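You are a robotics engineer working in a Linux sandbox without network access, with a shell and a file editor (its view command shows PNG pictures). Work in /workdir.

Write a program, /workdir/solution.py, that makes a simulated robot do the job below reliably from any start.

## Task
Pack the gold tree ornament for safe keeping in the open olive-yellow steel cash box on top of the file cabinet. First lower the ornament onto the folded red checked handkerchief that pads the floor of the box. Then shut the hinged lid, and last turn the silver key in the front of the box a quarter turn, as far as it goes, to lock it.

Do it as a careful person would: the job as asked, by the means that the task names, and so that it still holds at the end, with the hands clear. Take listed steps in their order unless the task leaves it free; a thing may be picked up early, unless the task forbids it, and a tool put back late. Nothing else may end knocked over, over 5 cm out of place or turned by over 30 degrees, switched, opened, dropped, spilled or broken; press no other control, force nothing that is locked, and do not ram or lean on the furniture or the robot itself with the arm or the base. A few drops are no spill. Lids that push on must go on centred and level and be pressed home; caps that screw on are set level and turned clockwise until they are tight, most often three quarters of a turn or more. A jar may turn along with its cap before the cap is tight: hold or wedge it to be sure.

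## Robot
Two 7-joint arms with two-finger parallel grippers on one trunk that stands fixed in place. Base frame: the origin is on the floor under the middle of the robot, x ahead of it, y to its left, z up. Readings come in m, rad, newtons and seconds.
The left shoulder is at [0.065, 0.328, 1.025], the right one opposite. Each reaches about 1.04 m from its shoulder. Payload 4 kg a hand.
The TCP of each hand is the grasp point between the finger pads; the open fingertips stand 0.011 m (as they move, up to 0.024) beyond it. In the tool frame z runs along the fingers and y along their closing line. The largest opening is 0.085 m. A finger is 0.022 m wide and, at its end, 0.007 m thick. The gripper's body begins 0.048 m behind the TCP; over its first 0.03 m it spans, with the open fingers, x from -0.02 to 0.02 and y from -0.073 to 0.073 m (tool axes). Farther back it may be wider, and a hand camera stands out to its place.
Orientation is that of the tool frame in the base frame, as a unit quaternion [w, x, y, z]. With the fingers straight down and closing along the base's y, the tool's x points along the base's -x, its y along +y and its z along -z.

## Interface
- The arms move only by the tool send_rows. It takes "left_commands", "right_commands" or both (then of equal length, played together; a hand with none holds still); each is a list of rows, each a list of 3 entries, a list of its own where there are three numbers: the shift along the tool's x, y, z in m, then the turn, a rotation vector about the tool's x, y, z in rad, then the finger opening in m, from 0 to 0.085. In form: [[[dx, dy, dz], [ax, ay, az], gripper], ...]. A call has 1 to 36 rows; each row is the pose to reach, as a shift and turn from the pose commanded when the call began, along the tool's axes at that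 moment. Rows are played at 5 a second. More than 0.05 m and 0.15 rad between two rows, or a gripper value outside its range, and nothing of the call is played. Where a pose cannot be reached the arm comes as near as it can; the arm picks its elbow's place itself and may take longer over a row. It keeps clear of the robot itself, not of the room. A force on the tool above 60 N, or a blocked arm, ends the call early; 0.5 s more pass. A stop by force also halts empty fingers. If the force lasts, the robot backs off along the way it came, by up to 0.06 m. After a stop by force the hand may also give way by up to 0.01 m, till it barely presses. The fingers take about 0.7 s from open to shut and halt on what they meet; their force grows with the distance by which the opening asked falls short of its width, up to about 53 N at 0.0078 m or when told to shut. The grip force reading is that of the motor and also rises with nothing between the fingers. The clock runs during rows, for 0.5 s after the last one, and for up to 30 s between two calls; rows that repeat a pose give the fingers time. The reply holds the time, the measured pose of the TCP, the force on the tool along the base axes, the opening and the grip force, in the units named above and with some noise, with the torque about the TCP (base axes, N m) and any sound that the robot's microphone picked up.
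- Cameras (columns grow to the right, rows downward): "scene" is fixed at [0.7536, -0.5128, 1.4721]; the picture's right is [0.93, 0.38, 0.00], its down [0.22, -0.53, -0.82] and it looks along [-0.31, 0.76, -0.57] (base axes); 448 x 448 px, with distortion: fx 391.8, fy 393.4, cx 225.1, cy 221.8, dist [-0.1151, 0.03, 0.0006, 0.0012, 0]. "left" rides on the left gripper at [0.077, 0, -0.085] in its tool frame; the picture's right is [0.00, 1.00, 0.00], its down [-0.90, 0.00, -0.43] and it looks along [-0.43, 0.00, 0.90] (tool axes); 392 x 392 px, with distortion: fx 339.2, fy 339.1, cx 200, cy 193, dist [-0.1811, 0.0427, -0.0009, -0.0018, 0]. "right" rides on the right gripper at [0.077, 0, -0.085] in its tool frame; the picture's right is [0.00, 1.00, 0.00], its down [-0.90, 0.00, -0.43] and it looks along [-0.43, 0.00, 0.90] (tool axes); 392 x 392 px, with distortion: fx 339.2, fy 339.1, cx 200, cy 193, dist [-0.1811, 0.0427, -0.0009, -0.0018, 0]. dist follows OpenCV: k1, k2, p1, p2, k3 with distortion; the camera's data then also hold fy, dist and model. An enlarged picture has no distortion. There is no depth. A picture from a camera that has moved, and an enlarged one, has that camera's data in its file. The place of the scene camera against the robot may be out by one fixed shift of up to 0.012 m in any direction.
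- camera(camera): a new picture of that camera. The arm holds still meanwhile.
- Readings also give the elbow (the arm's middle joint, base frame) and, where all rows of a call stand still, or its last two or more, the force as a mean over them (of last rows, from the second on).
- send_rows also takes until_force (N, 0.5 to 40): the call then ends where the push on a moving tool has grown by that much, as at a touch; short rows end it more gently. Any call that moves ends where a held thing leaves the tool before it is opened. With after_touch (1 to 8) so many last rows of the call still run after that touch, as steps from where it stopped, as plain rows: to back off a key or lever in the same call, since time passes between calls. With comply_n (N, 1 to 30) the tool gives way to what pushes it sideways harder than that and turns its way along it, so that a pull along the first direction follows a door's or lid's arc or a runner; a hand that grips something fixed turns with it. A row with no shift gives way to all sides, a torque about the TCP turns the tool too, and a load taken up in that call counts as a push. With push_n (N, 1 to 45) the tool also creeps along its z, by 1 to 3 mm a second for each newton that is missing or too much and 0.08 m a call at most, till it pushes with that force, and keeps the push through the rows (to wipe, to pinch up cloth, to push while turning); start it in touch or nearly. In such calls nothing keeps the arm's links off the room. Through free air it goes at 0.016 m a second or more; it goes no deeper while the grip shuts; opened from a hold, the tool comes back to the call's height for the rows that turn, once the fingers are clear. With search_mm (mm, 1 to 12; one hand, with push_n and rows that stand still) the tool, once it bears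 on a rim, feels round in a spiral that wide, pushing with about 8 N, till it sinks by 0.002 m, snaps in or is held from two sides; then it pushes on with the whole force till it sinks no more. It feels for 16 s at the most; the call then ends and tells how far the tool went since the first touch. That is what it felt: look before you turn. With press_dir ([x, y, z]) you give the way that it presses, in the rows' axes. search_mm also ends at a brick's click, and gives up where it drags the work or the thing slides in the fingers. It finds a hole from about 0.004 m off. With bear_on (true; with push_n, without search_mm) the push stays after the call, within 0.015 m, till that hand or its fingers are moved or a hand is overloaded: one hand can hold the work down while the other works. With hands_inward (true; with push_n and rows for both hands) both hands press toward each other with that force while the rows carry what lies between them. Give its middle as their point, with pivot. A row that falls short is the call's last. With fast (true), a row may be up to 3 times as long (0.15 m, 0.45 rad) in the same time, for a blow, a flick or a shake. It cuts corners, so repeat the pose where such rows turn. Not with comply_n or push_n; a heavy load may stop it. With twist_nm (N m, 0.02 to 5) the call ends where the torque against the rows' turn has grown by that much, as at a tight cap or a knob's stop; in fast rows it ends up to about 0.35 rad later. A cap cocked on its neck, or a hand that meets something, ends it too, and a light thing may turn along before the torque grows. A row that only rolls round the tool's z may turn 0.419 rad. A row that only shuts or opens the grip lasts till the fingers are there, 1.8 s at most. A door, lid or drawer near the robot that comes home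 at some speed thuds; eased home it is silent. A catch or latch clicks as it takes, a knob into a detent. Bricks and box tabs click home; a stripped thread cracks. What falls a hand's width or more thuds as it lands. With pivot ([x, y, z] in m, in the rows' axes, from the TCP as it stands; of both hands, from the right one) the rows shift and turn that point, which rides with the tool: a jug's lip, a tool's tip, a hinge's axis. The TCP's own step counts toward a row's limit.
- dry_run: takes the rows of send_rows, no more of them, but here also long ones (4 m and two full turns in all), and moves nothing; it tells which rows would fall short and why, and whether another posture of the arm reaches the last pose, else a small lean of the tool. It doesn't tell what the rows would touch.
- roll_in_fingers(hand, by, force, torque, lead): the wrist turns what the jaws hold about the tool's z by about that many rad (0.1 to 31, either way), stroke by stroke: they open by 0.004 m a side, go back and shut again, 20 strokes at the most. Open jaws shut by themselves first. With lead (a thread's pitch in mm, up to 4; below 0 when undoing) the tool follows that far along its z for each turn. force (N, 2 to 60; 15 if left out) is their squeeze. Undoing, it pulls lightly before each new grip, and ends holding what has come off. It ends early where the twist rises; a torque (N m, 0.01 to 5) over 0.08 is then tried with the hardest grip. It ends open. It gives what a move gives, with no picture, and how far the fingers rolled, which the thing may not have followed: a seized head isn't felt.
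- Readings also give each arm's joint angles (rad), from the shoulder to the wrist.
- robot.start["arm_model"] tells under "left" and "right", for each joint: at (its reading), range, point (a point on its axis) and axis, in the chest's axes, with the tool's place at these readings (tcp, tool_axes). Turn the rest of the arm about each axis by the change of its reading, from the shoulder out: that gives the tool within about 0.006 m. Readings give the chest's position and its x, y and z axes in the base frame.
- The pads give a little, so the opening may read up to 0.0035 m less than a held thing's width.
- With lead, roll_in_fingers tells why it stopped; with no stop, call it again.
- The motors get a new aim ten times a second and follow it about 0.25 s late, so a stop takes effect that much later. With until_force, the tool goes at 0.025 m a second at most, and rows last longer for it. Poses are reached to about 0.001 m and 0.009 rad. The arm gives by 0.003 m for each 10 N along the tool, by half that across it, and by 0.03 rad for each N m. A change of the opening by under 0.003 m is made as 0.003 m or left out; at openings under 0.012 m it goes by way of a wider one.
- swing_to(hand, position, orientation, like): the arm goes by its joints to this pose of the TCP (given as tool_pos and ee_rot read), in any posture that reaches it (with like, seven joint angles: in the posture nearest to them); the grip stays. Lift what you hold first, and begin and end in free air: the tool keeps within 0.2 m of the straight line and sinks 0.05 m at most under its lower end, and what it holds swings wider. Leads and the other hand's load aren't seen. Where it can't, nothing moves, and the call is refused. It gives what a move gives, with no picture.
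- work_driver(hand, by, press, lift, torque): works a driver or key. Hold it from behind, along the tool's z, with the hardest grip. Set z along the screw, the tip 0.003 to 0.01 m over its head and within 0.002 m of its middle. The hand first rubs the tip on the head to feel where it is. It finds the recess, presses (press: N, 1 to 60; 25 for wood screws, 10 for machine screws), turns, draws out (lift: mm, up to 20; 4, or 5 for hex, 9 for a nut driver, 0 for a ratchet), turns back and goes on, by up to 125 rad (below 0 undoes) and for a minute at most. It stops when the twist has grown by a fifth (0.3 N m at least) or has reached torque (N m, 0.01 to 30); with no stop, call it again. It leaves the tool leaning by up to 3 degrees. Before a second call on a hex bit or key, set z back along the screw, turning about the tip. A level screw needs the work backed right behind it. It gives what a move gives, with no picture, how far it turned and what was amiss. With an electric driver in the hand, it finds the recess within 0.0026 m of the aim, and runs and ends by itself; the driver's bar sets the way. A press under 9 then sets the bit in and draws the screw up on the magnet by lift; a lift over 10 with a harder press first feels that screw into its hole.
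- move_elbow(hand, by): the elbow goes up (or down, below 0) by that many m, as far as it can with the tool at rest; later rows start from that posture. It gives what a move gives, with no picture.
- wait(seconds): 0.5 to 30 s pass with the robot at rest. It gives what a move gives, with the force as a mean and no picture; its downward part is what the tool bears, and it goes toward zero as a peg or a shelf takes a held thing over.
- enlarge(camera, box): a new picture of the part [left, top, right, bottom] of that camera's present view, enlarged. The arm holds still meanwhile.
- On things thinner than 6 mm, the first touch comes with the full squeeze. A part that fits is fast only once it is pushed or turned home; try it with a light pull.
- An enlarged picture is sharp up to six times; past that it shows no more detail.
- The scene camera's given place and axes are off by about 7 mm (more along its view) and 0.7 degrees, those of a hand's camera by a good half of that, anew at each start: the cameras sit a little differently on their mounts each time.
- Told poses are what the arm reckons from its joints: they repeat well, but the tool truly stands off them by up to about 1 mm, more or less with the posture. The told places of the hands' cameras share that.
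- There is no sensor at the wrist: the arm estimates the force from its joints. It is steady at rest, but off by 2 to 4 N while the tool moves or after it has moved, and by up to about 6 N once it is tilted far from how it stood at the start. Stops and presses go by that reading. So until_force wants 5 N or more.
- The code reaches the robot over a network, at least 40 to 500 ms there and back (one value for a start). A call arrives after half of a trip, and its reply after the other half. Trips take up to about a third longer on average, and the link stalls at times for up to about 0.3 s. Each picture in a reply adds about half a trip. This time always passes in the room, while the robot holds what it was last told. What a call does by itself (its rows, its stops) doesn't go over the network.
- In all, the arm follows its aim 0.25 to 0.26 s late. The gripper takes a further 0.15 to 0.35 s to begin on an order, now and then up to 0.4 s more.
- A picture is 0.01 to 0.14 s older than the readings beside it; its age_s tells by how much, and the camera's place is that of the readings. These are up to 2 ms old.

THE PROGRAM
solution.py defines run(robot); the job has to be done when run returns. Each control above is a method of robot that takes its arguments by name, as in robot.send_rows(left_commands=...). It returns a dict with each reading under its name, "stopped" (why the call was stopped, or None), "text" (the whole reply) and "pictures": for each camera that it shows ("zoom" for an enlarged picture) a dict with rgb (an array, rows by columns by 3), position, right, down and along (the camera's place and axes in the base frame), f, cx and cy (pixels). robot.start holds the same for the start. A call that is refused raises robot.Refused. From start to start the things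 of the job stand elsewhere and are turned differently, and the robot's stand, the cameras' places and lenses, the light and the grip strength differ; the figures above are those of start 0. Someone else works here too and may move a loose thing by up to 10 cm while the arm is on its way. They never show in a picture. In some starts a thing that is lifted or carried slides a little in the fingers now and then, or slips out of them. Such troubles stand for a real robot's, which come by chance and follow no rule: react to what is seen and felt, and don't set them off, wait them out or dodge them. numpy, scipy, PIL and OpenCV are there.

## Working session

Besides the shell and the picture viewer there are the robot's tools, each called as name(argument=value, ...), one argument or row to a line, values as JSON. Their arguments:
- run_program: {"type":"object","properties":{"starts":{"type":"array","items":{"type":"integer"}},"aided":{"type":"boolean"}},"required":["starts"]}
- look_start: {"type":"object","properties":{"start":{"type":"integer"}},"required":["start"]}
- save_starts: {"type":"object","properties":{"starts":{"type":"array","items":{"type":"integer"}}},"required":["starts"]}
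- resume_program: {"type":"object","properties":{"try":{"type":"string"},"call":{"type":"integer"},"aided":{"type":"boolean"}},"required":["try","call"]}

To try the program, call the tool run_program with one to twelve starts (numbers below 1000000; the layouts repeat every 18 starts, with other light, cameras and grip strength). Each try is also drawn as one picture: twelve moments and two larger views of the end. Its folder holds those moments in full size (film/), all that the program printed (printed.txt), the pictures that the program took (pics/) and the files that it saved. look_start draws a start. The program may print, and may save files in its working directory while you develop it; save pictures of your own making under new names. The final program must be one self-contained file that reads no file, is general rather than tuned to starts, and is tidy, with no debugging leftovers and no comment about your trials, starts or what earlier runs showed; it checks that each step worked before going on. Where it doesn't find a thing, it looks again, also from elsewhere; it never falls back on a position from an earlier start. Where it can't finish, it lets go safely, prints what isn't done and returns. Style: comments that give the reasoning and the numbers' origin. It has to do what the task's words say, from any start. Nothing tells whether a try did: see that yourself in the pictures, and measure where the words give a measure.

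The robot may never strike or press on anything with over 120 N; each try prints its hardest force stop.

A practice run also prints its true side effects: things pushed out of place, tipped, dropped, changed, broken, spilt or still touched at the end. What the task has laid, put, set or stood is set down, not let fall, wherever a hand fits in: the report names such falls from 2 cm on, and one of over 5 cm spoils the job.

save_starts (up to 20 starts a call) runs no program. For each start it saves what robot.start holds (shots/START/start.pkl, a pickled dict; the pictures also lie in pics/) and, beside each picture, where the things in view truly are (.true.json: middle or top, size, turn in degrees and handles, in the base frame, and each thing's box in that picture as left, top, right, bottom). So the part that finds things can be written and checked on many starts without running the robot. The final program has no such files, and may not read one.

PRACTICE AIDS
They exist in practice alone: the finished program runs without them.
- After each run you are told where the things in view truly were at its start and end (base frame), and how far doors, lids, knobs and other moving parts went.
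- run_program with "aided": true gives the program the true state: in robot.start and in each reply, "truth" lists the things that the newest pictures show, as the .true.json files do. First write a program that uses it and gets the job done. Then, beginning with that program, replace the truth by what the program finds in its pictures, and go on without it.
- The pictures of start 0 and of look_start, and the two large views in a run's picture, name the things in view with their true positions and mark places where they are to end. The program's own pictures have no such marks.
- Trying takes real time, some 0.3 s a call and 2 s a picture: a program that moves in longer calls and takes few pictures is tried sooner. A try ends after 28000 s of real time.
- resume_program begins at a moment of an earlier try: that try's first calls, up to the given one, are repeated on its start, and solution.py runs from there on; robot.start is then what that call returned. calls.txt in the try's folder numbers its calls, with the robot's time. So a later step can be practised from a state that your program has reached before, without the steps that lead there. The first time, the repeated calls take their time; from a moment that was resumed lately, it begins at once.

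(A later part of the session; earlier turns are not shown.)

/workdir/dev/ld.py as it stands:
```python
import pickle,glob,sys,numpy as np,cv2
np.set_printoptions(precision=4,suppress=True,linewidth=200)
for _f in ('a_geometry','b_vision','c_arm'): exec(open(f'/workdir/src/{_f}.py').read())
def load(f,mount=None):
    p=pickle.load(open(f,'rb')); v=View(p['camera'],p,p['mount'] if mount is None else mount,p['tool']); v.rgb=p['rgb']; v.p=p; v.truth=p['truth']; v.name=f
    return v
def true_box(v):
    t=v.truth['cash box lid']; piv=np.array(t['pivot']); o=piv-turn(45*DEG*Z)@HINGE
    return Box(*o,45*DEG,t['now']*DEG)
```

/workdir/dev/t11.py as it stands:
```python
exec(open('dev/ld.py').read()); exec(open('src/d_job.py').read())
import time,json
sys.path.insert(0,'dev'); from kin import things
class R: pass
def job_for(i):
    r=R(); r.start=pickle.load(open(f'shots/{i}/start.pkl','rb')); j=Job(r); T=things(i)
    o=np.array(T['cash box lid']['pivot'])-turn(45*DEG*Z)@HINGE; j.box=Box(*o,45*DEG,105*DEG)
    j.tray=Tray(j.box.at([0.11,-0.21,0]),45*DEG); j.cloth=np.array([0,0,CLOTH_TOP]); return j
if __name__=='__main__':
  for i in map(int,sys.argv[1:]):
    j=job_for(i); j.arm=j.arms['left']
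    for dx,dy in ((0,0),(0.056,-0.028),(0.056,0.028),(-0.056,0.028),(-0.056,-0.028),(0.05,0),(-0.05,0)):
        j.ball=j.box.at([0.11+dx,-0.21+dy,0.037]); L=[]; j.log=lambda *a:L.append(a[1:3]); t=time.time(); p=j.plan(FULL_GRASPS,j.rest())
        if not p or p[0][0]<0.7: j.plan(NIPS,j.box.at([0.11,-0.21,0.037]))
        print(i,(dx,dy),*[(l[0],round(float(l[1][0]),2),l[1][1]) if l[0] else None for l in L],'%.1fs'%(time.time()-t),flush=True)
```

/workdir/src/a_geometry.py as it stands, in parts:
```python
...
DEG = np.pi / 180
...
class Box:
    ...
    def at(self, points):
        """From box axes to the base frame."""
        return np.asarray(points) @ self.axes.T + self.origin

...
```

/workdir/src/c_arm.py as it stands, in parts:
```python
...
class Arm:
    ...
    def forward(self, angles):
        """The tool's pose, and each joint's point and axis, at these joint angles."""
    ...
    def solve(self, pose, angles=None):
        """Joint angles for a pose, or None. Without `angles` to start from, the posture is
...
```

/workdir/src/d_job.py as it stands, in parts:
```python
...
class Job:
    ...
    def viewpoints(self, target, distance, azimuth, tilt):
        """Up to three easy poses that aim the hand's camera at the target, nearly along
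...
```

```bash
cd /workdir; head -20 runs/009_start5/log.txt | cut -c1-250; echo; grep -v '   pic' runs/009_start0/log.txt | cut -c1-200
```

```text
   pic 00_scene
   pic 01_right
   pic 02_left
start (0.818 0.841 0.637) 0.000 ERR hinge [2.3, -3.6, -2.2] yaw 0.02 lid 0.38
   pic 03_scene
   send_ r t2 F [0.1, -0.1, 0.1] T [0.01, 0.02, 0.01] w 0.0852 0 q [0.7,0.2,-0.0,1.3,0.0,1.6,2.5] ez 1.44
      TRUE ball [0.67,0.034,0.77] tilt 0 hinge [0.508,0.168,0.803] [-0.71,0.71] lid 105.0 key 90.0
   swing r t9 F [0.2, 0.1, 1.8] T [0.22, 0.17, -0.14] w 0.0852 0 q [-0.6,-0.2,0.0,1.5,0.0,1.7,0.1] ez 1.44
   send_ l t10 F [1.1, -1.6, -0.2] T [0.14, 0.17, -0.01] w 0.0852 0 q [-0.5,0.2,-1.0,1.5,0.2,1.6,2.7] ez 1.44
   REFUSED swing_to it found no way there; nothing moved
TROUBLE the left arm can't swing into place
   send_ l t12 F [1.0, -1.6, -0.2] T [0.15, 0.16, -0.02] w 0.0852 0 q [-0.5,0.2,-1.0,1.5,0.2,1.6,2.7] ez 1.44
   send_ l t14 F [0.0, -2.5, 0.2] T [0.28, -0.01, -0.19] w 0.0852 0 q [-0.5,0.2,-1.0,1.3,0.2,1.8,2.7] ez 1.44
   pic 04_scene
   send_ l t15 F [0.1, -2.6, 0.3] T [0.29, 0.0, -0.19] w 0.0852 0 q [-0.5,0.2,-1.0,1.3,0.2,1.8,2.7] ez 1.44
   swing l t23 F [2.0, -1.7, 2.9] T [0.09, 0.47, 0.0] w 0.0852 0 q [-0.6,-0.2,-0.0,1.5,-0.0,1.7,0.1] ez 1.44
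   send_ r t24 F [0.5, -1.3, 1.1] T [0.3, 0.16, -0.1] w 0.0852 0 q [-0.6,-0.2,0.0,1.5,0.0,1.7,0.1] ez 1.44
   REFUSED swing_to it found no way there; nothing moved
TROUBLE the right arm can't swing into place
   send_ r t26 F [0.5, -1.5, 1.1] T [0.32, 0.17, -0.07] w 0.0852 0 q [-0.6,-0.2,0.0,1.5,0.0,1.7,0.1] ez 1.44

start (0.826 0.918 0.842) 0.000 ERR hinge [5.2, -0.8, 0.7] yaw -0.09 lid 0.74
   send_ r t2 F [0.1, 0.0, 0.1] T [0.0, 0.01, -0.04] w 0.0851 0 q [0.6,0.2,-0.1,1.3,0.0,1.6,2.5] ez 1.44
      TRUE ball [0.819,0.112,0.77] tilt 0 hinge [0.656,0.246,0.803] [-0.71,0.71] lid 105.0 key 90.0
   swing r t10 F [-1.4, -0.6, 0.5] T [0.24, -0.29, 0.07] w 0.0851 0 q [-0.6,-0.2,0.0,1.5,-0.0,1.7,0.1] ez 1.44
   send_ l t11 F [1.3, 0.3, 0.8] T [-0.1, 0.14, 0.01] w 0.0851 0 q [2.0,-0.5,1.1,1.4,0.5,1.9,2.4] ez 1.40
   swing l t21 F [0.0, -1.6, 3.1] T [0.43, 0.49, 0.15] w 0.0851 0 q [-1.4,0.2,-0.7,2.0,-1.1,1.2,2.1] ez 1.44
   send_ l t22 F [-0.4, -0.7, 3.9] T [0.3, 0.3, 0.27] w 0.0851 0 q [-1.3,0.2,-0.7,2.1,-1.1,1.1,2.2] ez 1.44
   send_ l t29 F [0.4, 4.3, 2.8] T [-0.55, 0.38, -0.49] w 0.0851 0 q [-1.6,-0.6,-2.5,1.8,-2.3,-1.1,1.1] ez 1.38
   send_ l t32 F [0.3, 2.9, 1.5] T [-0.69, 0.03, -0.09] w 0.0851 0 q [-2.2,-0.7,-2.6,1.0,-2.9,-1.5,1.6] ez 1.36
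shares (0.647 0.884 0.708 0.862) 0.000
survey [0.0004 -0.0044 0.0008 0.0009 0.0130 -0.0023] ERR hinge [0.4, 0.6, -1.7] yaw 0.22 lid 0.39
   send_ l t37 F [1.3, 2.0, 0.3] T [-0.37, 0.08, -0.12] w 0.0851 0 q [-2.7,-0.6,-3.0,1.5,-2.8,-0.4,2.5] ez 1.36
   send_ l t40 F [-1.4, 4.8, 1.3] T [-0.44, 0.16, -0.44] w 0.0851 0 q [-2.3,-1.2,-2.5,0.7,-2.8,-1.2,1.6] ez 1.18
ball [0.8171 0.1115 0.7704] ERR [-1.9, -0.5, 0.4]
ball [0.8172 0.1111 0.7731] ERR [-1.8, -0.9, 3.1]
shares (0.779 0.577 0.623) 0.000
refit ERR hinge [-0.0, 1.7, -1.8] yaw -0.67 lid 0.35
tray tray [0.8191 0.1130] 45
ball [0.8172 0.1114 0.7721] ERR [-1.8, -0.6, 2.1]
plans 5 (1.000 (20 15 0 2 29 30)) (0.975 (30 0 0 2 44 15))
   send_ l t47 F [3.1, 4.7, 0.3] T [-0.89, 0.45, 0.11] w 0.0724 0 q [-2.7,-1.1,-3.0,0.5,-3.0,-1.3,2.5] ez 1.21
ball [0.8181 0.1119 0.7675] ERR [-0.9, -0.1, -2.5]
   send_ l t51 F [2.4, 0.3, -0.4] T [-0.15, 0.23, 0.29] w 0.0724 0 q [-2.7,-1.2,-3.0,0.5,-3.0,-1.2,2.5] ez 1.16
ball [0.8172 0.1118 0.7686] ERR [-1.8, -0.2, -1.4]
   send_ l t54 F [-1.2, 3.0, -1.2] T [-0.35, -0.23, 0.14] w 0.0724 0 q [-2.8,-1.3,-3.0,0.4,-3.0,-1.1,2.5] ez 1.12
ball [0.8168 0.1119 0.7702] ERR [-2.2, -0.1, 0.2]
ball [0.8175 0.1118 0.7709] ERR [-1.5, -0.2, 0.9]
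   send_ l t57 F [-0.8, 2.3, -0.2] T [-0.37, -0.17, 0.13] w 0.0609 21 q [-2.8,-1.3,-3.0,0.4,-3.0,-1.2,2.5] ez 1.12
      TRUE ball [0.819,0.111,0.77] tilt 1 hinge [0.656,0.246,0.803] [-0.71,0.71] lid 105.0 key 90.0
   send_ l t60 F [1.9, 3.6, -0.6] T [-0.5, 0.24, 0.01] w 0.0609 21 q [-2.8,-1.3,-3.0,0.3,-3.0,-1.3,2.5] ez 1.15
      TRUE ball [0.819,0.112,0.844] tilt 1 hinge [0.656,0.246,0.803] [-0.71,0.71] lid 105.0 key 90.0
shares (0.000 0.496) 0.003
refit ERR hinge [0.6, 0.9, -1.9] yaw -0.04 lid -0.29
   send_ l t66 F [0.7, 2.1, 1.5] T [-0.27, 0.16, 0.03] w 0.0609 26 q [-2.6,-0.7,-2.9,1.7,-3.0,-0.6,2.4] ez 1.35
      TRUE ball [0.596,0.177,0.845] tilt 1 hinge [0.656,0.246,0.803] [-0.71,0.71] lid 105.0 key 90.0
shares (0.233 0.866) 0.000
refit ERR hinge [0.1, 1.6, -2.0] yaw 0.41 lid 0.37
ball [0.5963 0.1770 0.8404] ERR [0.3, -0.0, -4.6]
held [0.0004 0.0000 0.0064] [0.0000 0.0000 0.0020]
   send_ l t68 F [1.5, 2.4, 0.9] T [-0.25, 0.24, -0.03] w 0.0609 27 q [-2.6,-0.7,-2.9,1.7,-3.0,-0.6,2.4] ez 1.35
      TRUE ball [0.595,0.181,0.845] tilt 1 hinge [0.656,0.246,0.803] [-0.71,0.71] lid 105.0 key 90.0
   send_ l t71 F [1.0, 1.9, 1.7] T [-0.13, 0.29, 0.11] w 0.0605 24 q [-2.6,-0.8,-2.9,1.7,-3.0,-0.4,2.4] ez 1.32
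      TRUE ball [0.595,0.18,0.787] tilt 4 hinge [0.656,0.246,0.803] [-0.71,0.71] lid 105.0 key 90.0
   send_ l t74 F [0.4, 2.0, 3.2] T [-0.08, 0.26, 0.18] w 0.0605 24 q [-2.6,-0.8,-2.9,1.7,-3.0,-0.4,2.4] ez 1.32 stopped in row 9 (left hand): the force on the tool changed by as much as was asked; the
      TRUE ball [0.596,0.18,0.775] tilt 4 hinge [0.656,0.246,0.803] [-0.71,0.71] lid 105.0 key 90.0
lowered [0.0010 -0.0004 -0.0022]
   send_ l t76 F [0.7, 1.6, 1.5] T [-0.09, 0.23, 0.16] w 0.0721 0 q [-2.6,-0.8,-2.9,1.7,-3.0,-0.4,2.4] ez 1.32
      TRUE ball [0.596,0.179,0.775] tilt 0 hinge [0.656,0.246,0.803] [-0.71,0.71] lid 105.0 key 90.0
   send_ l t78 F [0.0, 1.8, 0.2] T [-0.33, 0.05, 0.14] w 0.0721 0 q [-2.6,-0.7,-2.9,1.7,-2.9,-0.5,2.3] ez 1.35
   dry left hand would fall short: row 1 (row 1: joint 3, 5 at its end (1 is at the shoulder); short by 0.044 m and 0.122 rad; another posture of the arm rea
   dry left hand would fall short: row 1 (row 1: joint 3, 5, 7 at its end (1 is at the shoulder); short by 0.086 m and 0.332 rad; another posture of the arm 
   send_ l t82 F [0.9, 2.8, 1.7] T [-0.14, 0.2, 0.06] w 0.0847 0 q [-2.6,-0.2,-2.9,1.7,-3.1,-0.8,2.8] ez 1.43
shares (1.108) 0.000
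refit ERR hinge [-0.7, 0.9, -2.2] yaw 0.35 lid -1.46
ball [0.5947 0.1777 0.7638] ERR [-1.3, -1.3, -11.2]
   send_ l t84 F [0.3, 2.8, 0.3] T [-0.26, 0.17, -0.07] w 0.0847 0 q [-2.6,-0.2,-2.9,1.5,-3.1,-1.0,2.8] ez 1.44
   swing l t97 F [1.4, 2.2, 0.7] T [-0.28, -0.01, 0.34] w 0.0847 0 q [-0.6,-0.2,-0.0,1.5,-0.0,1.7,0.1] ez 1.44
   send_ r t98 F [0.7, -1.2, 1.4] T [0.19, -0.05, -0.05] w 0.0851 0 q [-0.6,-0.2,0.0,1.5,-0.0,1.7,0.1] ez 1.44
   swing r t104 F [-0.1, -0.6, 1.5] T [0.16, 0.13, 0.2] w 0.0851 0 q [1.4,1.0,0.5,0.5,0.5,1.6,-1.4] ez 1.26
   send_ r t106 F [1.1, -1.2, 1.3] T [0.03, 0.22, 0.26] w 0.0851 0 q [1.4,1.0,0.5,0.5,0.5,1.6,-1.4] ez 1.26
   send_ r t112 F [0.7, -0.8, -0.1] T [-0.06, 0.11, 0.51] w 0.0851 0 q [0.3,0.4,-0.8,2.1,2.1,0.7,-2.2] ez 1.42
   send_ r t117 F [0.2, 0.3, -0.8] T [-0.05, -0.09, 0.29] w 0.0851 0 q [0.1,1.0,-1.4,1.0,0.8,1.2,0.3] ez 1.27
shares (0.929 0.900 0.784 0.827) 0.000
survey [-0.0008 0.0006 -0.0028 0.0001 -0.0042 -0.0052] ERR hinge [0.7, 1.4, -1.2] yaw 0.25 lid 0.15
   send_ r t120 F [-0.2, -0.5, 0.4] T [-0.07, -0.09, 0.41] w 0.0851 0 q [0.1,0.4,-0.8,1.7,0.8,0.4,-0.6] ez 1.41
shares (0.794 0.832) 0.000
refit ERR hinge [0.4, 1.7, -0.9] yaw 0.50 lid -0.25
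lid plans (0.533 0.599 -1.000 0.533)
   send_ r t124 F [-0.1, -0.5, 1.0] T [-0.26, 0.15, 0.48] w 0.0683 0 q [0.5,1.0,-0.7,0.8,0.8,0.8,-0.4] ez 1.26
   send_ r t127 F [-0.4, -2.0, -0.1] T [0.17, -0.09, 0.42] w 0.0683 0 q [0.6,1.1,-0.7,0.6,0.8,0.8,-0.3] ez 1.22
   send_ r t129 F [1.8, -1.9, 0.7] T [0.25, -0.27, 0.14] w 0.0500 16 q [0.6,1.1,-0.7,0.6,0.8,0.8,-0.3] ez 1.22
      TRUE ball [0.596,0.179,0.775] tilt 0 hinge [0.656,0.247,0.803] [-0.71,0.71] lid 105.0 key 90.0
   send_ r t135 F [2.2, 2.4, -1.6] T [0.08, -0.03, 0.45] w 0.0500 16 q [1.1,0.7,0.5,2.0,0.8,-0.4,-0.9] ez 1.34
      TRUE ball [0.59,0.174,0.775] tilt 0 hinge [0.65,0.241,0.803] [-0.71,0.7] lid 4.7 key 90.0
   send_ r t138 F [4.0, 2.1, -0.1] T [-0.07, 0.08, 0.37] w 0.0500 16 q [1.1,0.8,0.5,2.0,0.7,-0.5,-0.8] ez 1.33 heard: click stopped in row 9 (right hand): the force on the tool changed by as much as w
      TRUE ball [0.59,0.173,0.775] tilt 0 hinge [0.65,0.241,0.803] [-0.71,0.7] lid -0.0 key 90.0
home [0.0018 0.0027 0.0125]
   send_ r t140 F [1.1, -1.1, 0.0] T [0.05, 0.04, 0.45] w 0.0675 0 q [1.1,0.7,0.5,2.0,0.7,-0.5,-0.9] ez 1.33
   send_ r t142 F [1.4, 0.0, 0.2] T [-0.14, 0.29, 0.46] w 0.0675 0 q [1.1,0.6,0.6,2.1,0.8,-0.4,-0.8] ez 1.37
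   send_ r t145 F [1.6, -2.2, 0.3] T [0.07, 0.04, 0.48] w 0.0851 0 q [0.2,0.4,-0.7,1.8,1.1,0.3,-0.9] ez 1.41
shares (0.946 0.826) 0.000
refit ERR hinge [-0.3, 1.8, -0.8] yaw 0.70 lid 1.48
   send_ r t148 F [2.7, -1.3, -1.0] T [0.21, 0.1, 0.54] w 0.0851 0 q [0.2,0.4,-0.8,1.8,1.0,0.3,-0.9] ez 1.41
shares (0.948 0.837) 0.000
refit ERR hinge [-0.4, 1.9, -0.7] yaw 0.71 lid 1.32
key plans (0.095 0.323 0.543 0.755 0.957 1 0.959)
   send_ r t153 F [0.6, 0.1, 0.2] T [-0.28, 0.02, 0.48] w 0.0403 0 q [1.2,0.9,0.7,2.2,0.5,-0.9,-0.7] ez 1.30
   send_ r t156 F [-0.6, -0.3, 0.5] T [-0.04, -0.13, 0.29] w 0.0403 0 q [1.2,1.0,0.6,2.1,0.4,-0.8,-0.7] ez 1.26
   send_ r t158 F [3.0, -2.3, 0.7] T [0.03, 0.15, 0.64] w 0.0220 53 q [1.2,1.0,0.6,2.1,0.4,-0.8,-0.7] ez 1.26
   send_ r t163 F [1.4, -1.8, 0.8] T [0.04, 0.1, -0.2] w 0.0220 53 q [1.8,1.4,1.0,2.0,-0.2,-0.4,-0.3] ez 1.11
      TRUE ball [0.589,0.173,0.775] tilt 0 hinge [0.649,0.241,0.803] [-0.71,0.7] lid -0.0 key 45.3
   send_ r t166 F [0.3, -0.8, 0.2] T [0.03, 0.13, 0.44] w 0.0403 0 q [1.8,1.4,1.0,2.0,-0.2,-0.4,-0.3] ez 1.11
   send_ r t170 F [0.5, -1.2, 0.8] T [-0.08, 0.11, 0.36] w 0.0403 0 q [1.7,1.1,0.6,2.1,-0.9,-0.6,0.6] ez 1.23
key plans (0.062 0.291 0.517 0.738 0.950 1 0.990)
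   send_ r t175 F [0.7, -0.4, -2.2] T [0.18, -0.14, 0.71] w 0.0255 0 q [-0.2,1.2,-0.7,2.0,1.0,-0.5,-0.6] ez 1.20
   send_ r t178 F [0.7, -1.6, -1.6] T [0.23, 0.07, 0.68] w 0.0255 0 q [-0.1,1.2,-0.7,1.9,0.9,-0.5,-0.6] ez 1.18
   send_ r t180 F [-0.3, -2.9, 1.7] T [0.06, 0.39, 0.93] w 0.0028 48 q [-0.1,1.2,-0.7,1.9,0.9,-0.5,-0.6] ez 1.18
      TRUE ball [0.589,0.174,0.775] tilt 0 hinge [0.649,0.241,0.803] [-0.71,0.71] lid -0.0 key 45.1
   send_ r t184 F [-1.5, -3.2, 3.6] T [0.55, 0.43, 0.17] w 0.0032 49 q [0.7,0.9,-0.0,2.1,0.0,-0.7,0.0] ez 1.30 heard: click
      TRUE ball [0.59,0.174,0.775] tilt 0 hinge [0.65,0.241,0.803] [-0.71,0.7] lid -0.0 key -0.0
   send_ r t188 F [1.3, -0.7, -0.5] T [0.07, -0.04, 0.45] w 0.0248 0 q [0.7,0.9,-0.0,2.1,0.0,-0.7,0.0] ez 1.30
      TRUE ball [0.59,0.174,0.775] tilt 0 hinge [0.65,0.241,0.803] [-0.71,0.7] lid -0.0 key 0.0
   send_ r t190 F [2.0, -1.2, -0.6] T [0.17, 0.05, 0.65] w 0.0248 0 q [0.7,0.7,-0.0,2.3,-0.0,-0.7,0.1] ez 1.34
clicks 1
   send_ r t192 F [1.4, 0.3, -1.2] T [-0.17, 0.14, 0.48] w 0.0847 0 q [0.6,0.3,-0.1,1.8,0.0,0.2,0.0] ez 1.42
shares (0.948 0.874) 0.000
refit ERR hinge [-0.3, 2.3, -0.7] yaw 0.41 lid 1.23
```

```bash
cd /workdir; cat > dev/t13.py <<'EOF'
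exec(open('dev/t11.py').read().split("if __name__")[0])
j=job_for(5)
for h in ('left','right'):
    j.arm=a=j.arms[h]; m=j.box.at([0.03,0,0.09])
    p=j.viewpoints(m,0.44,j.box.yaw-60*DEG,25)[0]; q=a.solve(p); print(h,p[0],q,'\n',a.forward(q)[1][3:])
a=j.arms['left']
for q in ([1.6,1.0,0.4,1.8,0.7,1.0,-2.8],[1.5,1.0,0.3,1.6,0.6,1.1,-2.5]): print(a.forward(np.array(q))[1][2:])
EOF
python3 dev/t13.py; grep -v '   pic' runs/009_start11/log.txt | grep -v TRUE | cut -c1-170 | head -48
```

```text
left [0.2566 0.0696 1.0745] [ 2.2331  0.2545  0.5803  2.0653  0.8448  1.4113 -2.2921] 
 [[-0.0022  0.2398  1.4312]
 [-0.0052  0.0811  1.296 ]
 [-0.0035  0.0002  1.2276]
 [ 0.137   0.0382  1.1449]]
right [0.3019 0.1694 1.1083] [ 1.8007  0.6662  0.5097  1.1245  0.5727  1.5004 -1.7045] 
 [[ 0.0063 -0.073   1.3538]
 [ 0.0475  0.1287  1.3211]
 [ 0.0713  0.2307  1.3054]
 [ 0.196   0.1973  1.1986]]
[[ 0.0666  0.1526  1.1386]
 [ 0.0555 -0.0254  1.2501]
 [ 0.1268 -0.09    1.0651]
 [ 0.166  -0.1222  0.9721]
 [ 0.2768 -0.0323  0.8846]]
[[ 0.0842  0.1542  1.1386]
 [ 0.0908 -0.0238  1.2506]
 [ 0.1534 -0.123   1.0783]
 [ 0.1882 -0.1727  0.9914]
 [ 0.2838 -0.0841  0.8864]]
start (0.960 0.929 0.958) 0.000 ERR hinge [3.2, 2.7, -3.3] yaw 0.07 lid 0.04
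   send_ r t2 F [0.0, 0.1, 0.1] T [-0.01, -0.01, -0.01] w 0.0852 0 q [0.6,0.2,-0.0,1.2,0.0,1.8,2.5] ez 1.44
   swing r t9 F [0.1, 0.4, 0.1] T [0.09, -0.12, -0.02] w 0.0852 0 q [-0.6,-0.2,0.0,1.5,-0.0,1.7,0.1] ez 1.44
   send_ l t10 F [0.1, 0.7, -1.4] T [-0.16, -0.03, 0.07] w 0.0852 0 q [2.3,-0.3,1.6,1.4,0.3,1.7,2.5] ez 1.43
   swing l t20 F [0.2, -0.9, 1.4] T [0.03, 0.2, 0.16] w 0.0852 0 q [-0.9,0.3,-0.6,1.7,-0.8,0.9,1.6] ez 1.43
   send_ l t21 F [0.3, 0.7, 1.3] T [0.02, 0.26, 0.07] w 0.0852 0 q [-0.9,0.3,-0.6,1.7,-0.8,0.9,1.6] ez 1.43
   send_ l t26 F [0.4, 2.1, 1.7] T [-0.27, 0.31, -0.2] w 0.0852 0 q [0.6,0.6,-0.7,1.7,-1.8,-1.6,0.9] ez 1.37
   send_ l t29 F [-1.6, -0.4, 1.2] T [-0.13, -0.17, -0.08] w 0.0852 0 q [0.4,0.8,-0.6,0.7,-2.1,-1.8,1.4] ez 1.31
shares (0.682 0.869 0.759 0.935) 0.000
survey [0.0018 -0.0011 0.0000 0.0014 -0.0004 0.0004] ERR hinge [-1.3, 0.6, -1.6] yaw 0.25 lid 0.12
   send_ l t33 F [0.1, 2.4, 1.3] T [-0.31, 0.12, -0.2] w 0.0852 0 q [0.0,0.9,-0.8,1.1,-1.8,-0.9,2.1] ez 1.28
   send_ l t35 F [-1.5, 3.0, 1.3] T [-0.36, -0.06, -0.18] w 0.0852 0 q [0.4,1.1,-0.5,0.8,-1.7,-1.3,1.4] ez 1.21
ball [0.8935 0.1194 0.7703] ERR [-3.5, -0.6, 0.3]
ball [0.8940 0.1187 0.7711] ERR [-3.0, -1.3, 1.1]
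shares (0.667 0.581 0.890) 0.000
refit ERR hinge [-2.2, 0.8, -1.8] yaw -0.58 lid 0.57
tray tray [0.8955 0.1194] 45
ball [0.8939 0.1191 0.7706] ERR [-3.1, -0.9, 0.6]
plans 3 (0.915 (40 30 -5 12 16 -43)) (0.842 (30 45 -5 12 1 -28))
   dry left hand would fall short: row 4, 5 (row 4: joint 7 at its end (1 is at the shoulder); short by 0.02 m and 0.087 rad; another posture of the arm reac
   dry left hand would fall short: row 2, 3, 4, 5 (row 2: joint 7 at its end (1 is at the shoulder); short by 0.08 m and 0.0 rad; another posture of the arm 
   send_ l t41 F [0.5, -0.4, -0.2] T [0.0, 0.08, 0.19] w 0.0724 0 q [0.4,1.2,-0.6,0.6,-1.8,-1.2,1.7] ez 1.16
ball [0.8943 0.1192 0.7695] ERR [-2.7, -0.8, -0.5]
   send_ l t45 F [0.3, 1.8, 2.9] T [-0.28, 0.26, 0.02] w 0.0724 0 q [0.4,1.4,-0.6,0.5,-1.8,-1.2,1.8] ez 1.10
ball [0.8963 0.1204 0.7663] ERR [-0.7, 0.4, -3.7]
   send_ l t48 F [-0.6, 0.5, 1.8] T [-0.08, 0.12, 0.12] w 0.0724 0 q [0.4,1.6,-0.7,0.1,-1.8,-1.2,2.0] ez 1.02
ball [0.8957 0.1194 0.7674] ERR [-1.3, -0.6, -2.6]
ball [0.8956 0.1196 0.7675] ERR [-1.4, -0.4, -2.5]
   send_ l t51 F [-0.4, 0.4, 1.9] T [-0.08, 0.18, 0.13] w 0.0608 25 q [0.4,1.6,-0.7,0.1,-1.8,-1.2,2.0] ez 1.02
   send_ l t53 F [-0.6, 2.2, 0.1] T [-0.26, -0.15, -0.18] w 0.0608 25 q [0.4,1.5,-0.7,0.0,-1.8,-1.3,2.1] ez 1.06
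shares (0.150 0.688) 0.001
refit ERR hinge [-0.6, -1.2, -1.8] yaw -0.41 lid 0.45
   send_ l t59 F [-0.1, 1.6, 0.1] T [-0.08, 0.07, 0.01] w 0.0616 26 q [-0.3,0.8,-0.6,1.9,-1.1,-0.2,1.6] ez 1.32
shares (0.822 0.962) 0.000
refit ERR hinge [-2.7, 0.5, -2.3] yaw 0.05 lid 0.53
ball [0.6702 0.1892 0.8464] ERR [-1.8, 0.2, -1.6]
held [0.0007 0.0000 0.0032] [0.0000 0.0000 0.0020]
   send_ l t61 F [-0.7, 0.7, 0.6] T [-0.02, -0.04, 0.06] w 0.0616 27 q [-0.3,0.8,-0.6,1.9,-1.1,-0.2,1.6] ez 1.32
   send_ l t64 F [1.0, 1.2, -0.5] T [-0.12, 0.07, 0.13] w 0.0616 27 q [-0.4,1.0,-0.8,1.9,-0.8,-0.4,1.5] ez 1.25
   send_ l t66 F [-0.8, 1.3, 2.1] T [-0.14, 0.03, 0.07] w 0.0616 27 q [-0.4,1.1,-0.8,1.9,-0.8,-0.4,1.5] ez 1.23 stopped in row 7 (left hand): the force on the tool change
lowered [0.0011 0.0001 0.0004]
   send_ l t69 F [-0.4, 1.2, 1.6] T [-0.16, 0.04, 0.05] w 0.0728 0 q [-0.4,1.1,-0.8,1.9,-0.8,-0.4,1.5] ez 1.23
   send_ l t71 F [1.4, 2.3, 2.2] T [-0.11, 0.24, -0.15] w 0.0728 0 q [-0.5,0.9,-0.8,2.0,-0.9,-0.4,1.5] ez 1.29
   send_ l t74 F [-0.9, 1.3, 1.5] T [-0.19, 0.0, -0.11] w 0.0852 0 q [1.0,0.3,0.9,1.9,-0.6,0.6,0.5] ez 1.43
shares (0.936) 0.000
refit ERR hinge [-2.1, 1.4, -2.7] yaw 0.20 lid -0.38
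ball [0.6721 0.1865 0.7649] ERR [-0.9, -0.5, -10.1]
   send_ l t76 F [0.3, 0.8, 1.2] T [-0.04, 0.09, -0.02] w 0.0852 0 q [1.1,0.2,1.1,1.7,-0.4,0.8,0.4] ez 1.43
```

View /workdir/runs/009_start0/film.png

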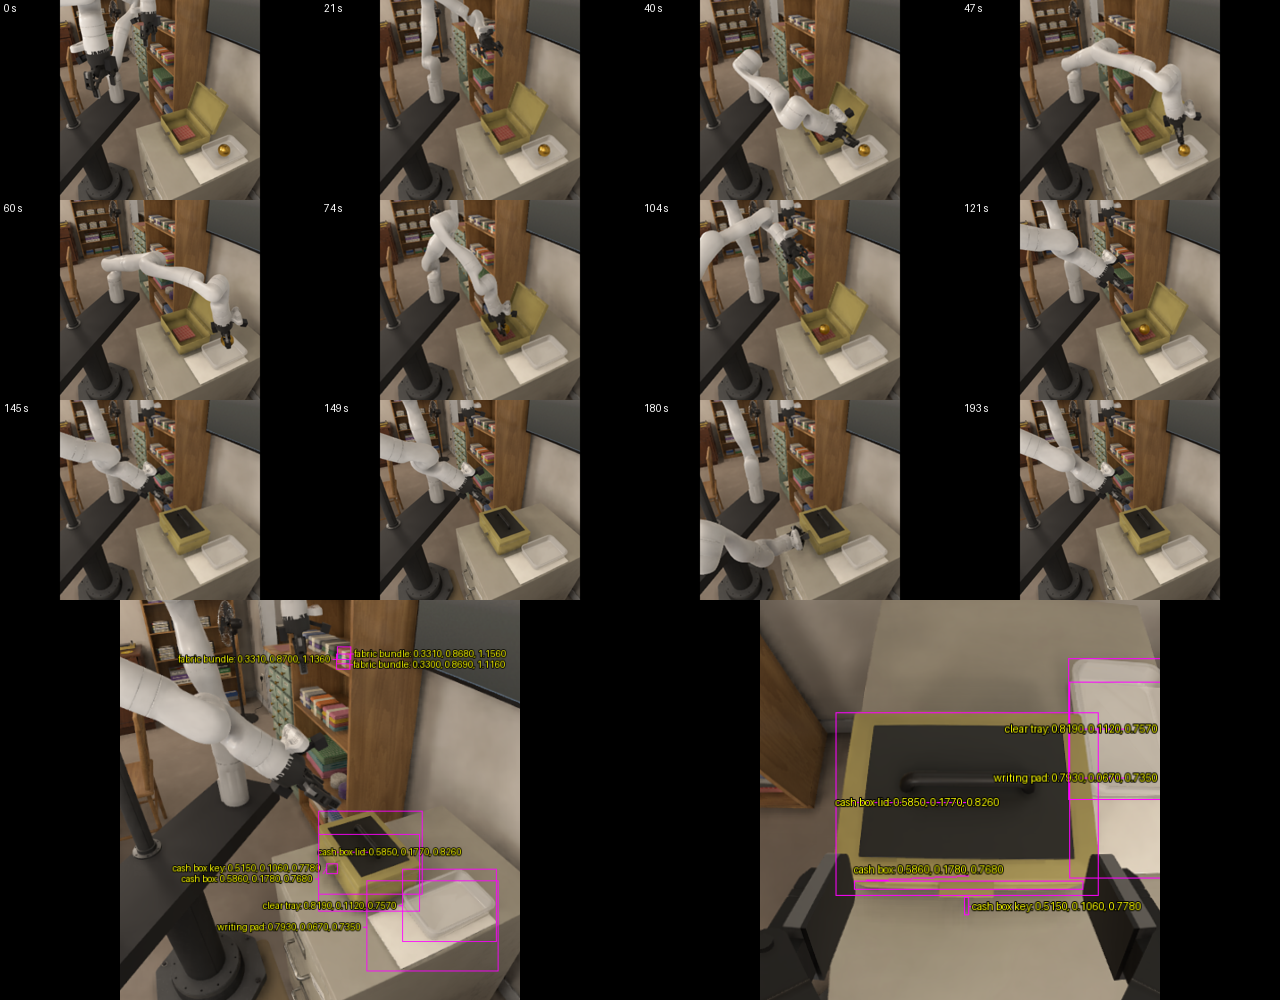

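```bash
cd /workdir; wc -l src/*.py; cat src/a_geometry.py; cat src/c_arm.py
```

```text
  192 src/a_geometry.py
  391 src/b_vision.py
  180 src/c_arm.py
  548 src/d_job.py
 1311 total
"""Pack the gold ornament in the cash box, shut the lid and lock it with the key.

A model of the box is fitted to its olive outline in the pictures; the lid's tab, the key
and all obstacles follow from that pose. Each step picks the hand and the lean of the tool
that leave the most room, looks again from close by, acts, and checks the outcome.
Units are metres, radians and newtons.
"""
from contextlib import suppress
from dataclasses import dataclass, replace
from itertools import product

import cv2
import numpy as np
from scipy.ndimage import gaussian_filter1d, map_coordinates
from scipy.spatial.transform import Rotation

X, Y, Z = np.eye(3)
DEG = np.pi / 180

# Sizes of the things, measured on them. Box axes: origin in the middle of its underside,
# x from the key to the hinge, y to the left as seen from the key, z up.
HALF_DEPTH, HALF_WIDTH, RIM = 0.090, 0.125, 0.070
CORNER, BEVEL, WALL = 0.010, 0.003, 0.003
HINGE = np.array([HALF_DEPTH, 0.0, RIM])
# Lid axes: origin on the hinge, the same as the box's axes when the lid is shut.
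LID_LENGTH, LID_HEIGHT = 0.180, 0.024
TAB_END, TAB_HEIGHT, TAB_WIDTH, TAB_THICK = 0.197, 0.021, 0.050, 0.004
LID_OPEN = 105 * DEG
# The key's bow is a flat plate that stands out of the front, along the key's axis.
KEY_HEIGHT, BOW_ROOT, BOW_END, BOW_WIDTH, BOW_THICK = 0.045, -0.094, -0.118, 0.022, 0.003
CLOTH_TOP = 0.013                        # top of the handkerchief over the box's underside
BALL_RADIUS = 0.029
# The clear tray that holds the ornament: its lip in plan, and heights over the cabinet top.
TRAY_HALF, TRAY_CORNER, TRAY_LIP = np.array([0.100, 0.070]), 0.028, 0.010
TRAY_FLOOR, TRAY_RIM = 0.008, 0.044

# The gripper, from the robot's data sheet.
WIDEST, FINGER_WIDTH = 0.085, 0.022
CAMERA_AT = np.array([0.077, 0.0, -0.085])
CAMERA_PITCH = np.arcsin(0.43)           # the hand camera looks this far in toward the fingers


class Trouble(Exception):
    """A step can't go on as planned; the text says why."""


class OutOfReach(Trouble):
    """The arm in use can't make a move that the step needs."""


def unit(v):
    return v / np.linalg.norm(v)


def turn(vector):
    """Rotation matrix of a rotation vector."""
    return cv2.Rodrigues(np.asarray(vector, float))[0]


def turn_of(matrix):
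    """Rotation vector of a rotation matrix."""
    return Rotation.from_matrix(matrix).as_rotvec()


def heading(v):
    return np.arctan2(v[1], v[0])


def wrap(angle):
    return (angle + np.pi) % (2 * np.pi) - np.pi


def leaning(azimuth, tilt):
    """Tool axes pointing toward `azimuth`, `tilt` off straight down, with the jaws closing
    level and the camera on top, where it is clear of rims and of the cabinet."""
    return turn(azimuth * Z) @ turn(-tilt * Y) @ np.diag([1.0, -1.0, -1.0])


def fingertip(opening):
    """How far the fingertips stand beyond the TCP. They swing on 57 mm links, from
    0.024 m when shut back to 0.011 m when wide open."""
    return 0.024 - 0.057 + np.sqrt(0.057 ** 2 - max(opening / 2 - 0.006, 0.0) ** 2)


def rounded_outline(inset, height):
    """Points round the box's plan, `inset` inside its walls."""
    angle = (np.arange(4)[:, None] * 90 + np.linspace(0, 90, 5)) * DEG
    x = np.array([[1], [-1], [-1], [1]]) * (HALF_DEPTH - CORNER) + (CORNER - inset) * np.cos(angle)
    y = np.array([[1], [1], [-1], [-1]]) * (HALF_WIDTH - CORNER) + (CORNER - inset) * np.sin(angle)
    return np.column_stack([x.ravel(), y.ravel(), np.full(x.size, height)])


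def corners(low, high):
    return np.array(np.meshgrid(*zip(low, high))).reshape(3, -1).T


BODY_POINTS = np.vstack([rounded_outline(BEVEL, 0), rounded_outline(0, BEVEL),
                         rounded_outline(0, RIM)])
LID_POINTS = np.vstack([rounded_outline(0, 0.001), rounded_outline(0, LID_HEIGHT - BEVEL),
                        rounded_outline(BEVEL, LID_HEIGHT)]) - HALF_DEPTH * X
TAB_LOW = (-TAB_END, -TAB_WIDTH / 2, TAB_HEIGHT - TAB_THICK / 2)
TAB_HIGH = (-LID_LENGTH, TAB_WIDTH / 2, TAB_HEIGHT + TAB_THICK / 2)
TAB_POINTS = corners(TAB_LOW, TAB_HIGH)


@dataclass(frozen=True)
class Box:
    """Where the cash box stands, and how far its lid is open."""
    x: float
    y: float
    z: float
    yaw: float
    lid: float

    @property
    def numbers(self):
        return np.array([self.x, self.y, self.z, self.yaw, self.lid])

    @property
    def origin(self):
        return np.array([self.x, self.y, self.z])

    @property
    def axes(self):
        return turn(self.yaw * Z)

    @property
    def lid_axes(self):
        return self.axes @ turn(self.lid * Y)

    def at(self, points):
        """From box axes to the base frame."""
        return np.asarray(points) @ self.axes.T + self.origin

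    def on_lid(self, points):
        """From lid axes to the base frame."""
        return np.asarray(points) @ self.lid_axes.T + self.at(HINGE)

    def local(self, points):
        """From the base frame to box axes."""
        return (points - self.origin) @ self.axes

    def parts(self):
        """Body, lid and tab, each as the corners of a convex solid."""
        return [self.at(BODY_POINTS), self.on_lid(LID_POINTS), self.on_lid(TAB_POINTS)]

    def distance(self, points):
        """Distance of each point from the box, its lid and key, and the cabinet top."""
        def block(p, low, high):
            gap = np.maximum(np.subtract(low, p), np.subtract(p, high))
            return np.linalg.norm(np.maximum(gap, 0), axis=1) + np.minimum(gap.max(axis=1), 0)

        d, w, bow = HALF_DEPTH, HALF_WIDTH, BOW_WIDTH / 2
        p = self.local(points)
        mirrored = np.column_stack([np.abs(p[:, :2]), p[:, 2]])
        q = (points - self.at(HINGE)) @ self.lid_axes
        return np.min([
            p[:, 2],
            block(mirrored, (d - WALL, -w, 0), (d, w, RIM)),
            block(mirrored, (-d, w - WALL, 0), (d, w, RIM)),
            block(p, (BOW_END, -bow, KEY_HEIGHT - bow), (-d, bow, KEY_HEIGHT + bow)),
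            block(q, (-LID_LENGTH, -w, 0), (0, w, LID_HEIGHT)),
            block(q, TAB_LOW, TAB_HIGH),
            block(q, (-0.10, -0.07, 0), (-0.08, 0.07, 0.06)),    # the carrying handle
        ], axis=0)


def beyond_lip(plan):
    """How far points in the tray's plan lie outside its lip; below 0 inside."""
    gap = np.abs(plan) - TRAY_HALF + TRAY_CORNER
    return (np.linalg.norm(np.maximum(gap, 0), axis=-1) + np.minimum(gap.max(axis=-1), 0)
            - TRAY_CORNER)


@dataclass(frozen=True)
class Tray:
    """Where the tray stands; the origin lies on the cabinet top."""
    origin: np.ndarray
    yaw: float

    def local(self, points):
        return (points - self.origin) @ turn(self.yaw * Z)

    def distance(self, points):
        """Distance of each point from the tray's wall and floor."""
        p = self.local(points)
        out = beyond_lip(p[:, :2])
        wall = np.maximum([np.abs(out + TRAY_LIP / 2) - TRAY_LIP / 2, p[:, 2] - TRAY_RIM], 0)
        floor = np.maximum([out, p[:, 2] - TRAY_FLOOR], 0)
        return np.minimum(np.hypot(*wall), np.hypot(*floor))


def gripper_spheres(opening, pads=True):
    """Spheres that cover the gripper and the wrist, as rows of x, y, z, radius in tool axes."""
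    tip, half = fingertip(opening), opening / 2
    spheres = [(0, y, -0.068, 0.02) for y in (-0.025, 0, 0.025)]                # palm
    spheres += [(0, 0, z, 0.045) for z in np.arange(-0.115, -0.32, -0.025)]     # wrist
    spheres += [(-0.046, 0, z, 0.021) for z in (-0.092, -0.115)]                # side block
    spheres += [(0.082, 0, -0.097, 0.024), (0.055, 0, -0.11, 0.012)]            # hand camera
    spheres += [(0.056, y, -0.147, 0.026) for y in (-0.028, 0, 0.028)]          # its housing
    joint, knuckle = np.array([half + 0.014, tip - 0.047]), np.array([0.06, tip - 0.082])
    for x, side in product((-1, 1), (-1, 1)):
        for y, z in np.linspace(joint, knuckle, 4):                             # finger links
            spheres.append((x * 0.007, side * y, z, 0.011))
        if pads:    # 7 mm thick at the tip, 14 mm at the root
            spheres += [(x * FINGER_WIDTH / 2, side * (half + y), tip, 0) for y in (0, 0.007)]
            for back, r in np.linspace((0.004, 0.004), (0.036, 0.007), 5):
                spheres.append((x * (FINGER_WIDTH / 2 - r), side * (half + r), tip - back, r))
    return np.array(spheres)


def between(start, end, shift, angle):
    """Poses from `start` (left out) to `end`, at most `shift` and `angle` apart.
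    A pose is the TCP's position and the tool's axes, as the columns of a matrix."""
    (p0, axes0), (p1, axes1) = start, end
    vector = turn_of(axes0.T @ axes1)
    count = int(max(np.linalg.norm(p1 - p0) / shift, np.linalg.norm(vector) / angle)) + 1
    return [(p0 + (p1 - p0) * t, axes0 @ turn(vector * t))
            for t in np.arange(1, count + 1) / count]


def filled(poses, shift, angle):
    """The first pose, and on through the others in even steps."""
    return [poses[0]] + [pose for start, end in zip(poses, poses[1:])
                         for pose in between(start, end, shift, angle)]


def shifted(pose, by):
    return pose[0] + by, pose[1]


def raised(pose, height):
    """The pose moved straight up to at least this height."""
    return shifted(pose, max(height - pose[0][2], 0) * Z)


def drawn_back(pose, by):
    """The pose moved back along the tool's own axis."""
    return shifted(pose, -by * pose[1][:, 2])


class Arm:
    """One arm: a model of its joints to plan with, and its moves."""

    def __init__(self, robot, hand, readings):
        self.robot, self.hand, self.readings = robot, hand, readings
        model = robot.start["arm_model"][hand]
        chest, chest_axes = np.array(readings["chest position"]), np.array(readings["chest axes"])
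        self.model_angles, self.limits = np.array(model["at"]), np.array(model["range"])
        self.joint_points = np.array(model["point"]) @ chest_axes + chest
        self.joint_axes = np.array([unit(a) for a in np.array(model["axis"]) @ chest_axes])
        self.model_tcp = np.array(model["tcp"]) @ chest_axes + chest
        self.model_axes = Rotation.from_matrix((model["tool_axes"] @ chest_axes).T).as_matrix()
        self.shoulder = self.joint_points[1]
        self.opening = WIDEST       # the opening that the next rows ask for
        self.aim = self.pose        # the pose last commanded
        self.clicks = 0             # how many calls have heard a click

    def reading(self, name):
        return self.readings[f"{self.hand}_{name}"]

    @property
    def pose(self):
        w, x, y, z = self.reading("ee_rot")
        return np.array(self.reading("tool_pos")), Rotation.from_quat([x, y, z, w]).as_matrix()

    @property
    def width(self):
        return self.reading("grip_width")

    def forward(self, angles):
        """The tool's pose, and each joint's point and axis, at these joint angles."""
        rotation, shift, points, axes = np.eye(3), np.zeros(3), [], []
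        for point, axis, angle in zip(self.joint_points, self.joint_axes,
                                      angles - self.model_angles):
            points.append(rotation @ point + shift)
            axes.append(rotation @ axis)
            rotation = rotation @ turn(axis * angle)
            shift = points[-1] - rotation @ point
        tool = rotation @ self.model_tcp + shift, rotation @ self.model_axes
        return tool, np.array(points), np.array(axes)

    def slack(self, angles):
        return np.minimum(angles - self.limits[:, 0], self.limits[:, 1] - angles)

    def solve(self, pose, angles=None):
        """Joint angles for a pose, or None. Without `angles` to start from, the posture is
        the plain one: facing the target with the elbow up, over everything on the cabinet."""
        if angles is None:
            facing = heading(drawn_back(pose, 0.2)[0] - self.shoulder)
            angles = np.array([facing * self.joint_axes[0, 2], 0.6, 0, 1.4, 0, 0.7, 0])
            axes, _, joint_axes = self.forward(angles)
            angles[6] = turn_of(pose[1] @ axes[1].T) @ joint_axes[6]
        for _ in range(30):
            (position, axes), points, joint_axes = self.forward(angles)
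            error = np.concatenate([pose[0] - position, 0.3 * turn_of(pose[1] @ axes.T)])
            if np.linalg.norm(error) < 0.001:
                return angles
            # Damped least squares, in which joints near their ends move least.
            slopes = np.vstack([np.cross(joint_axes, position - points).T, 0.3 * joint_axes.T])
            eager = slopes * np.clip(self.slack(angles) / 0.5, 0.05, 1)
            change = eager.T @ np.linalg.solve(eager @ slopes.T + 2e-4 * np.eye(6), error)
            angles = np.clip(angles + change * min(1, 0.3 / np.abs(change).max()), *self.limits.T)
        return None

    def margin(self, poses):
        """How near any joint comes to its end along these poses; below 0 if out of reach.
        An upright upper arm counts as an end too: past it, the elbow swings round."""
        angles, least = None, np.inf
        for pose in poses:
            angles = self.solve(pose, angles)
            if angles is None:
                return -1.0
            least = min(least, self.slack(angles).min(), angles[1] + 0.1)
        return least

    def rows(self, origin, poses):
        position, axes = origin
        return {f"{self.hand}_commands": [
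            [((p - position) @ axes).tolist(), turn_of(axes.T @ a).tolist(), float(self.opening)]
            for p, a in poses]}

    def can_follow(self, poses):
        """Ask the robot whether it reaches these poses, in turn, from where it is."""
        try:
            return "short" not in self.robot.dry_run(**self.rows(self.pose, poses))["text"]
        except self.robot.Refused:
            return False

    def note(self, reply):
        self.readings.update(reply)
        self.clicks += "click" in reply["text"]

    def move(self, poses, speed=0.2, spin=0.6, touching=False, **stops):
        """Go through the poses at `speed` (m/s) and `spin` (rad/s); rows play 5 a second.
        Rows count from the pose last commanded. In free air the measured pose stands for
        that, which keeps errors from adding up; while `touching` it would add the arm's
        give each time. Returns whether one of the `stops` ended the move."""
        origin = self.aim if touching else self.pose
        way = filled([origin, *poses], speed / 5, spin / 5)[1:] + [poses[-1]]
        for first in range(0, len(way), 36):
            part = way[first:first + 36]
            reply = self.robot.send_rows(**self.rows(origin, part), **stops)
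            self.note(reply)
            stopped, short = reply["stopped"], "out of reach" in reply["text"]
            origin = self.aim = self.pose if stopped or short else part[-1]
            if stopped and "asked" in stopped:
                return True
            if stopped:
                raise Trouble(stopped.split(";")[0])
            if short:
                raise OutOfReach(f"the {self.hand} arm fell short")
        return False

    def grip(self, opening):
        """Set the fingers, with the tool still. The rows give them 1.2 s, enough to arrive."""
        self.opening = opening
        self.note(self.robot.send_rows(**self.rows(self.aim, [self.aim] * 6)))

    def swing(self, pose):
        """Go to the pose by the joints, into the plain posture."""
        angles = self.solve(pose)
        x, y, z, w = Rotation.from_matrix(pose[1]).as_quat().tolist()
        if angles is not None:
            with suppress(self.robot.Refused):
                self.note(self.robot.swing_to(hand=self.hand, position=pose[0].tolist(),
                                              orientation=[w, x, y, z], like=angles.tolist()))
                self.aim = self.pose
        if np.linalg.norm(self.pose[0] - pose[0]) > 0.02:
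            raise OutOfReach(f"the {self.hand} arm can't swing into place")
```

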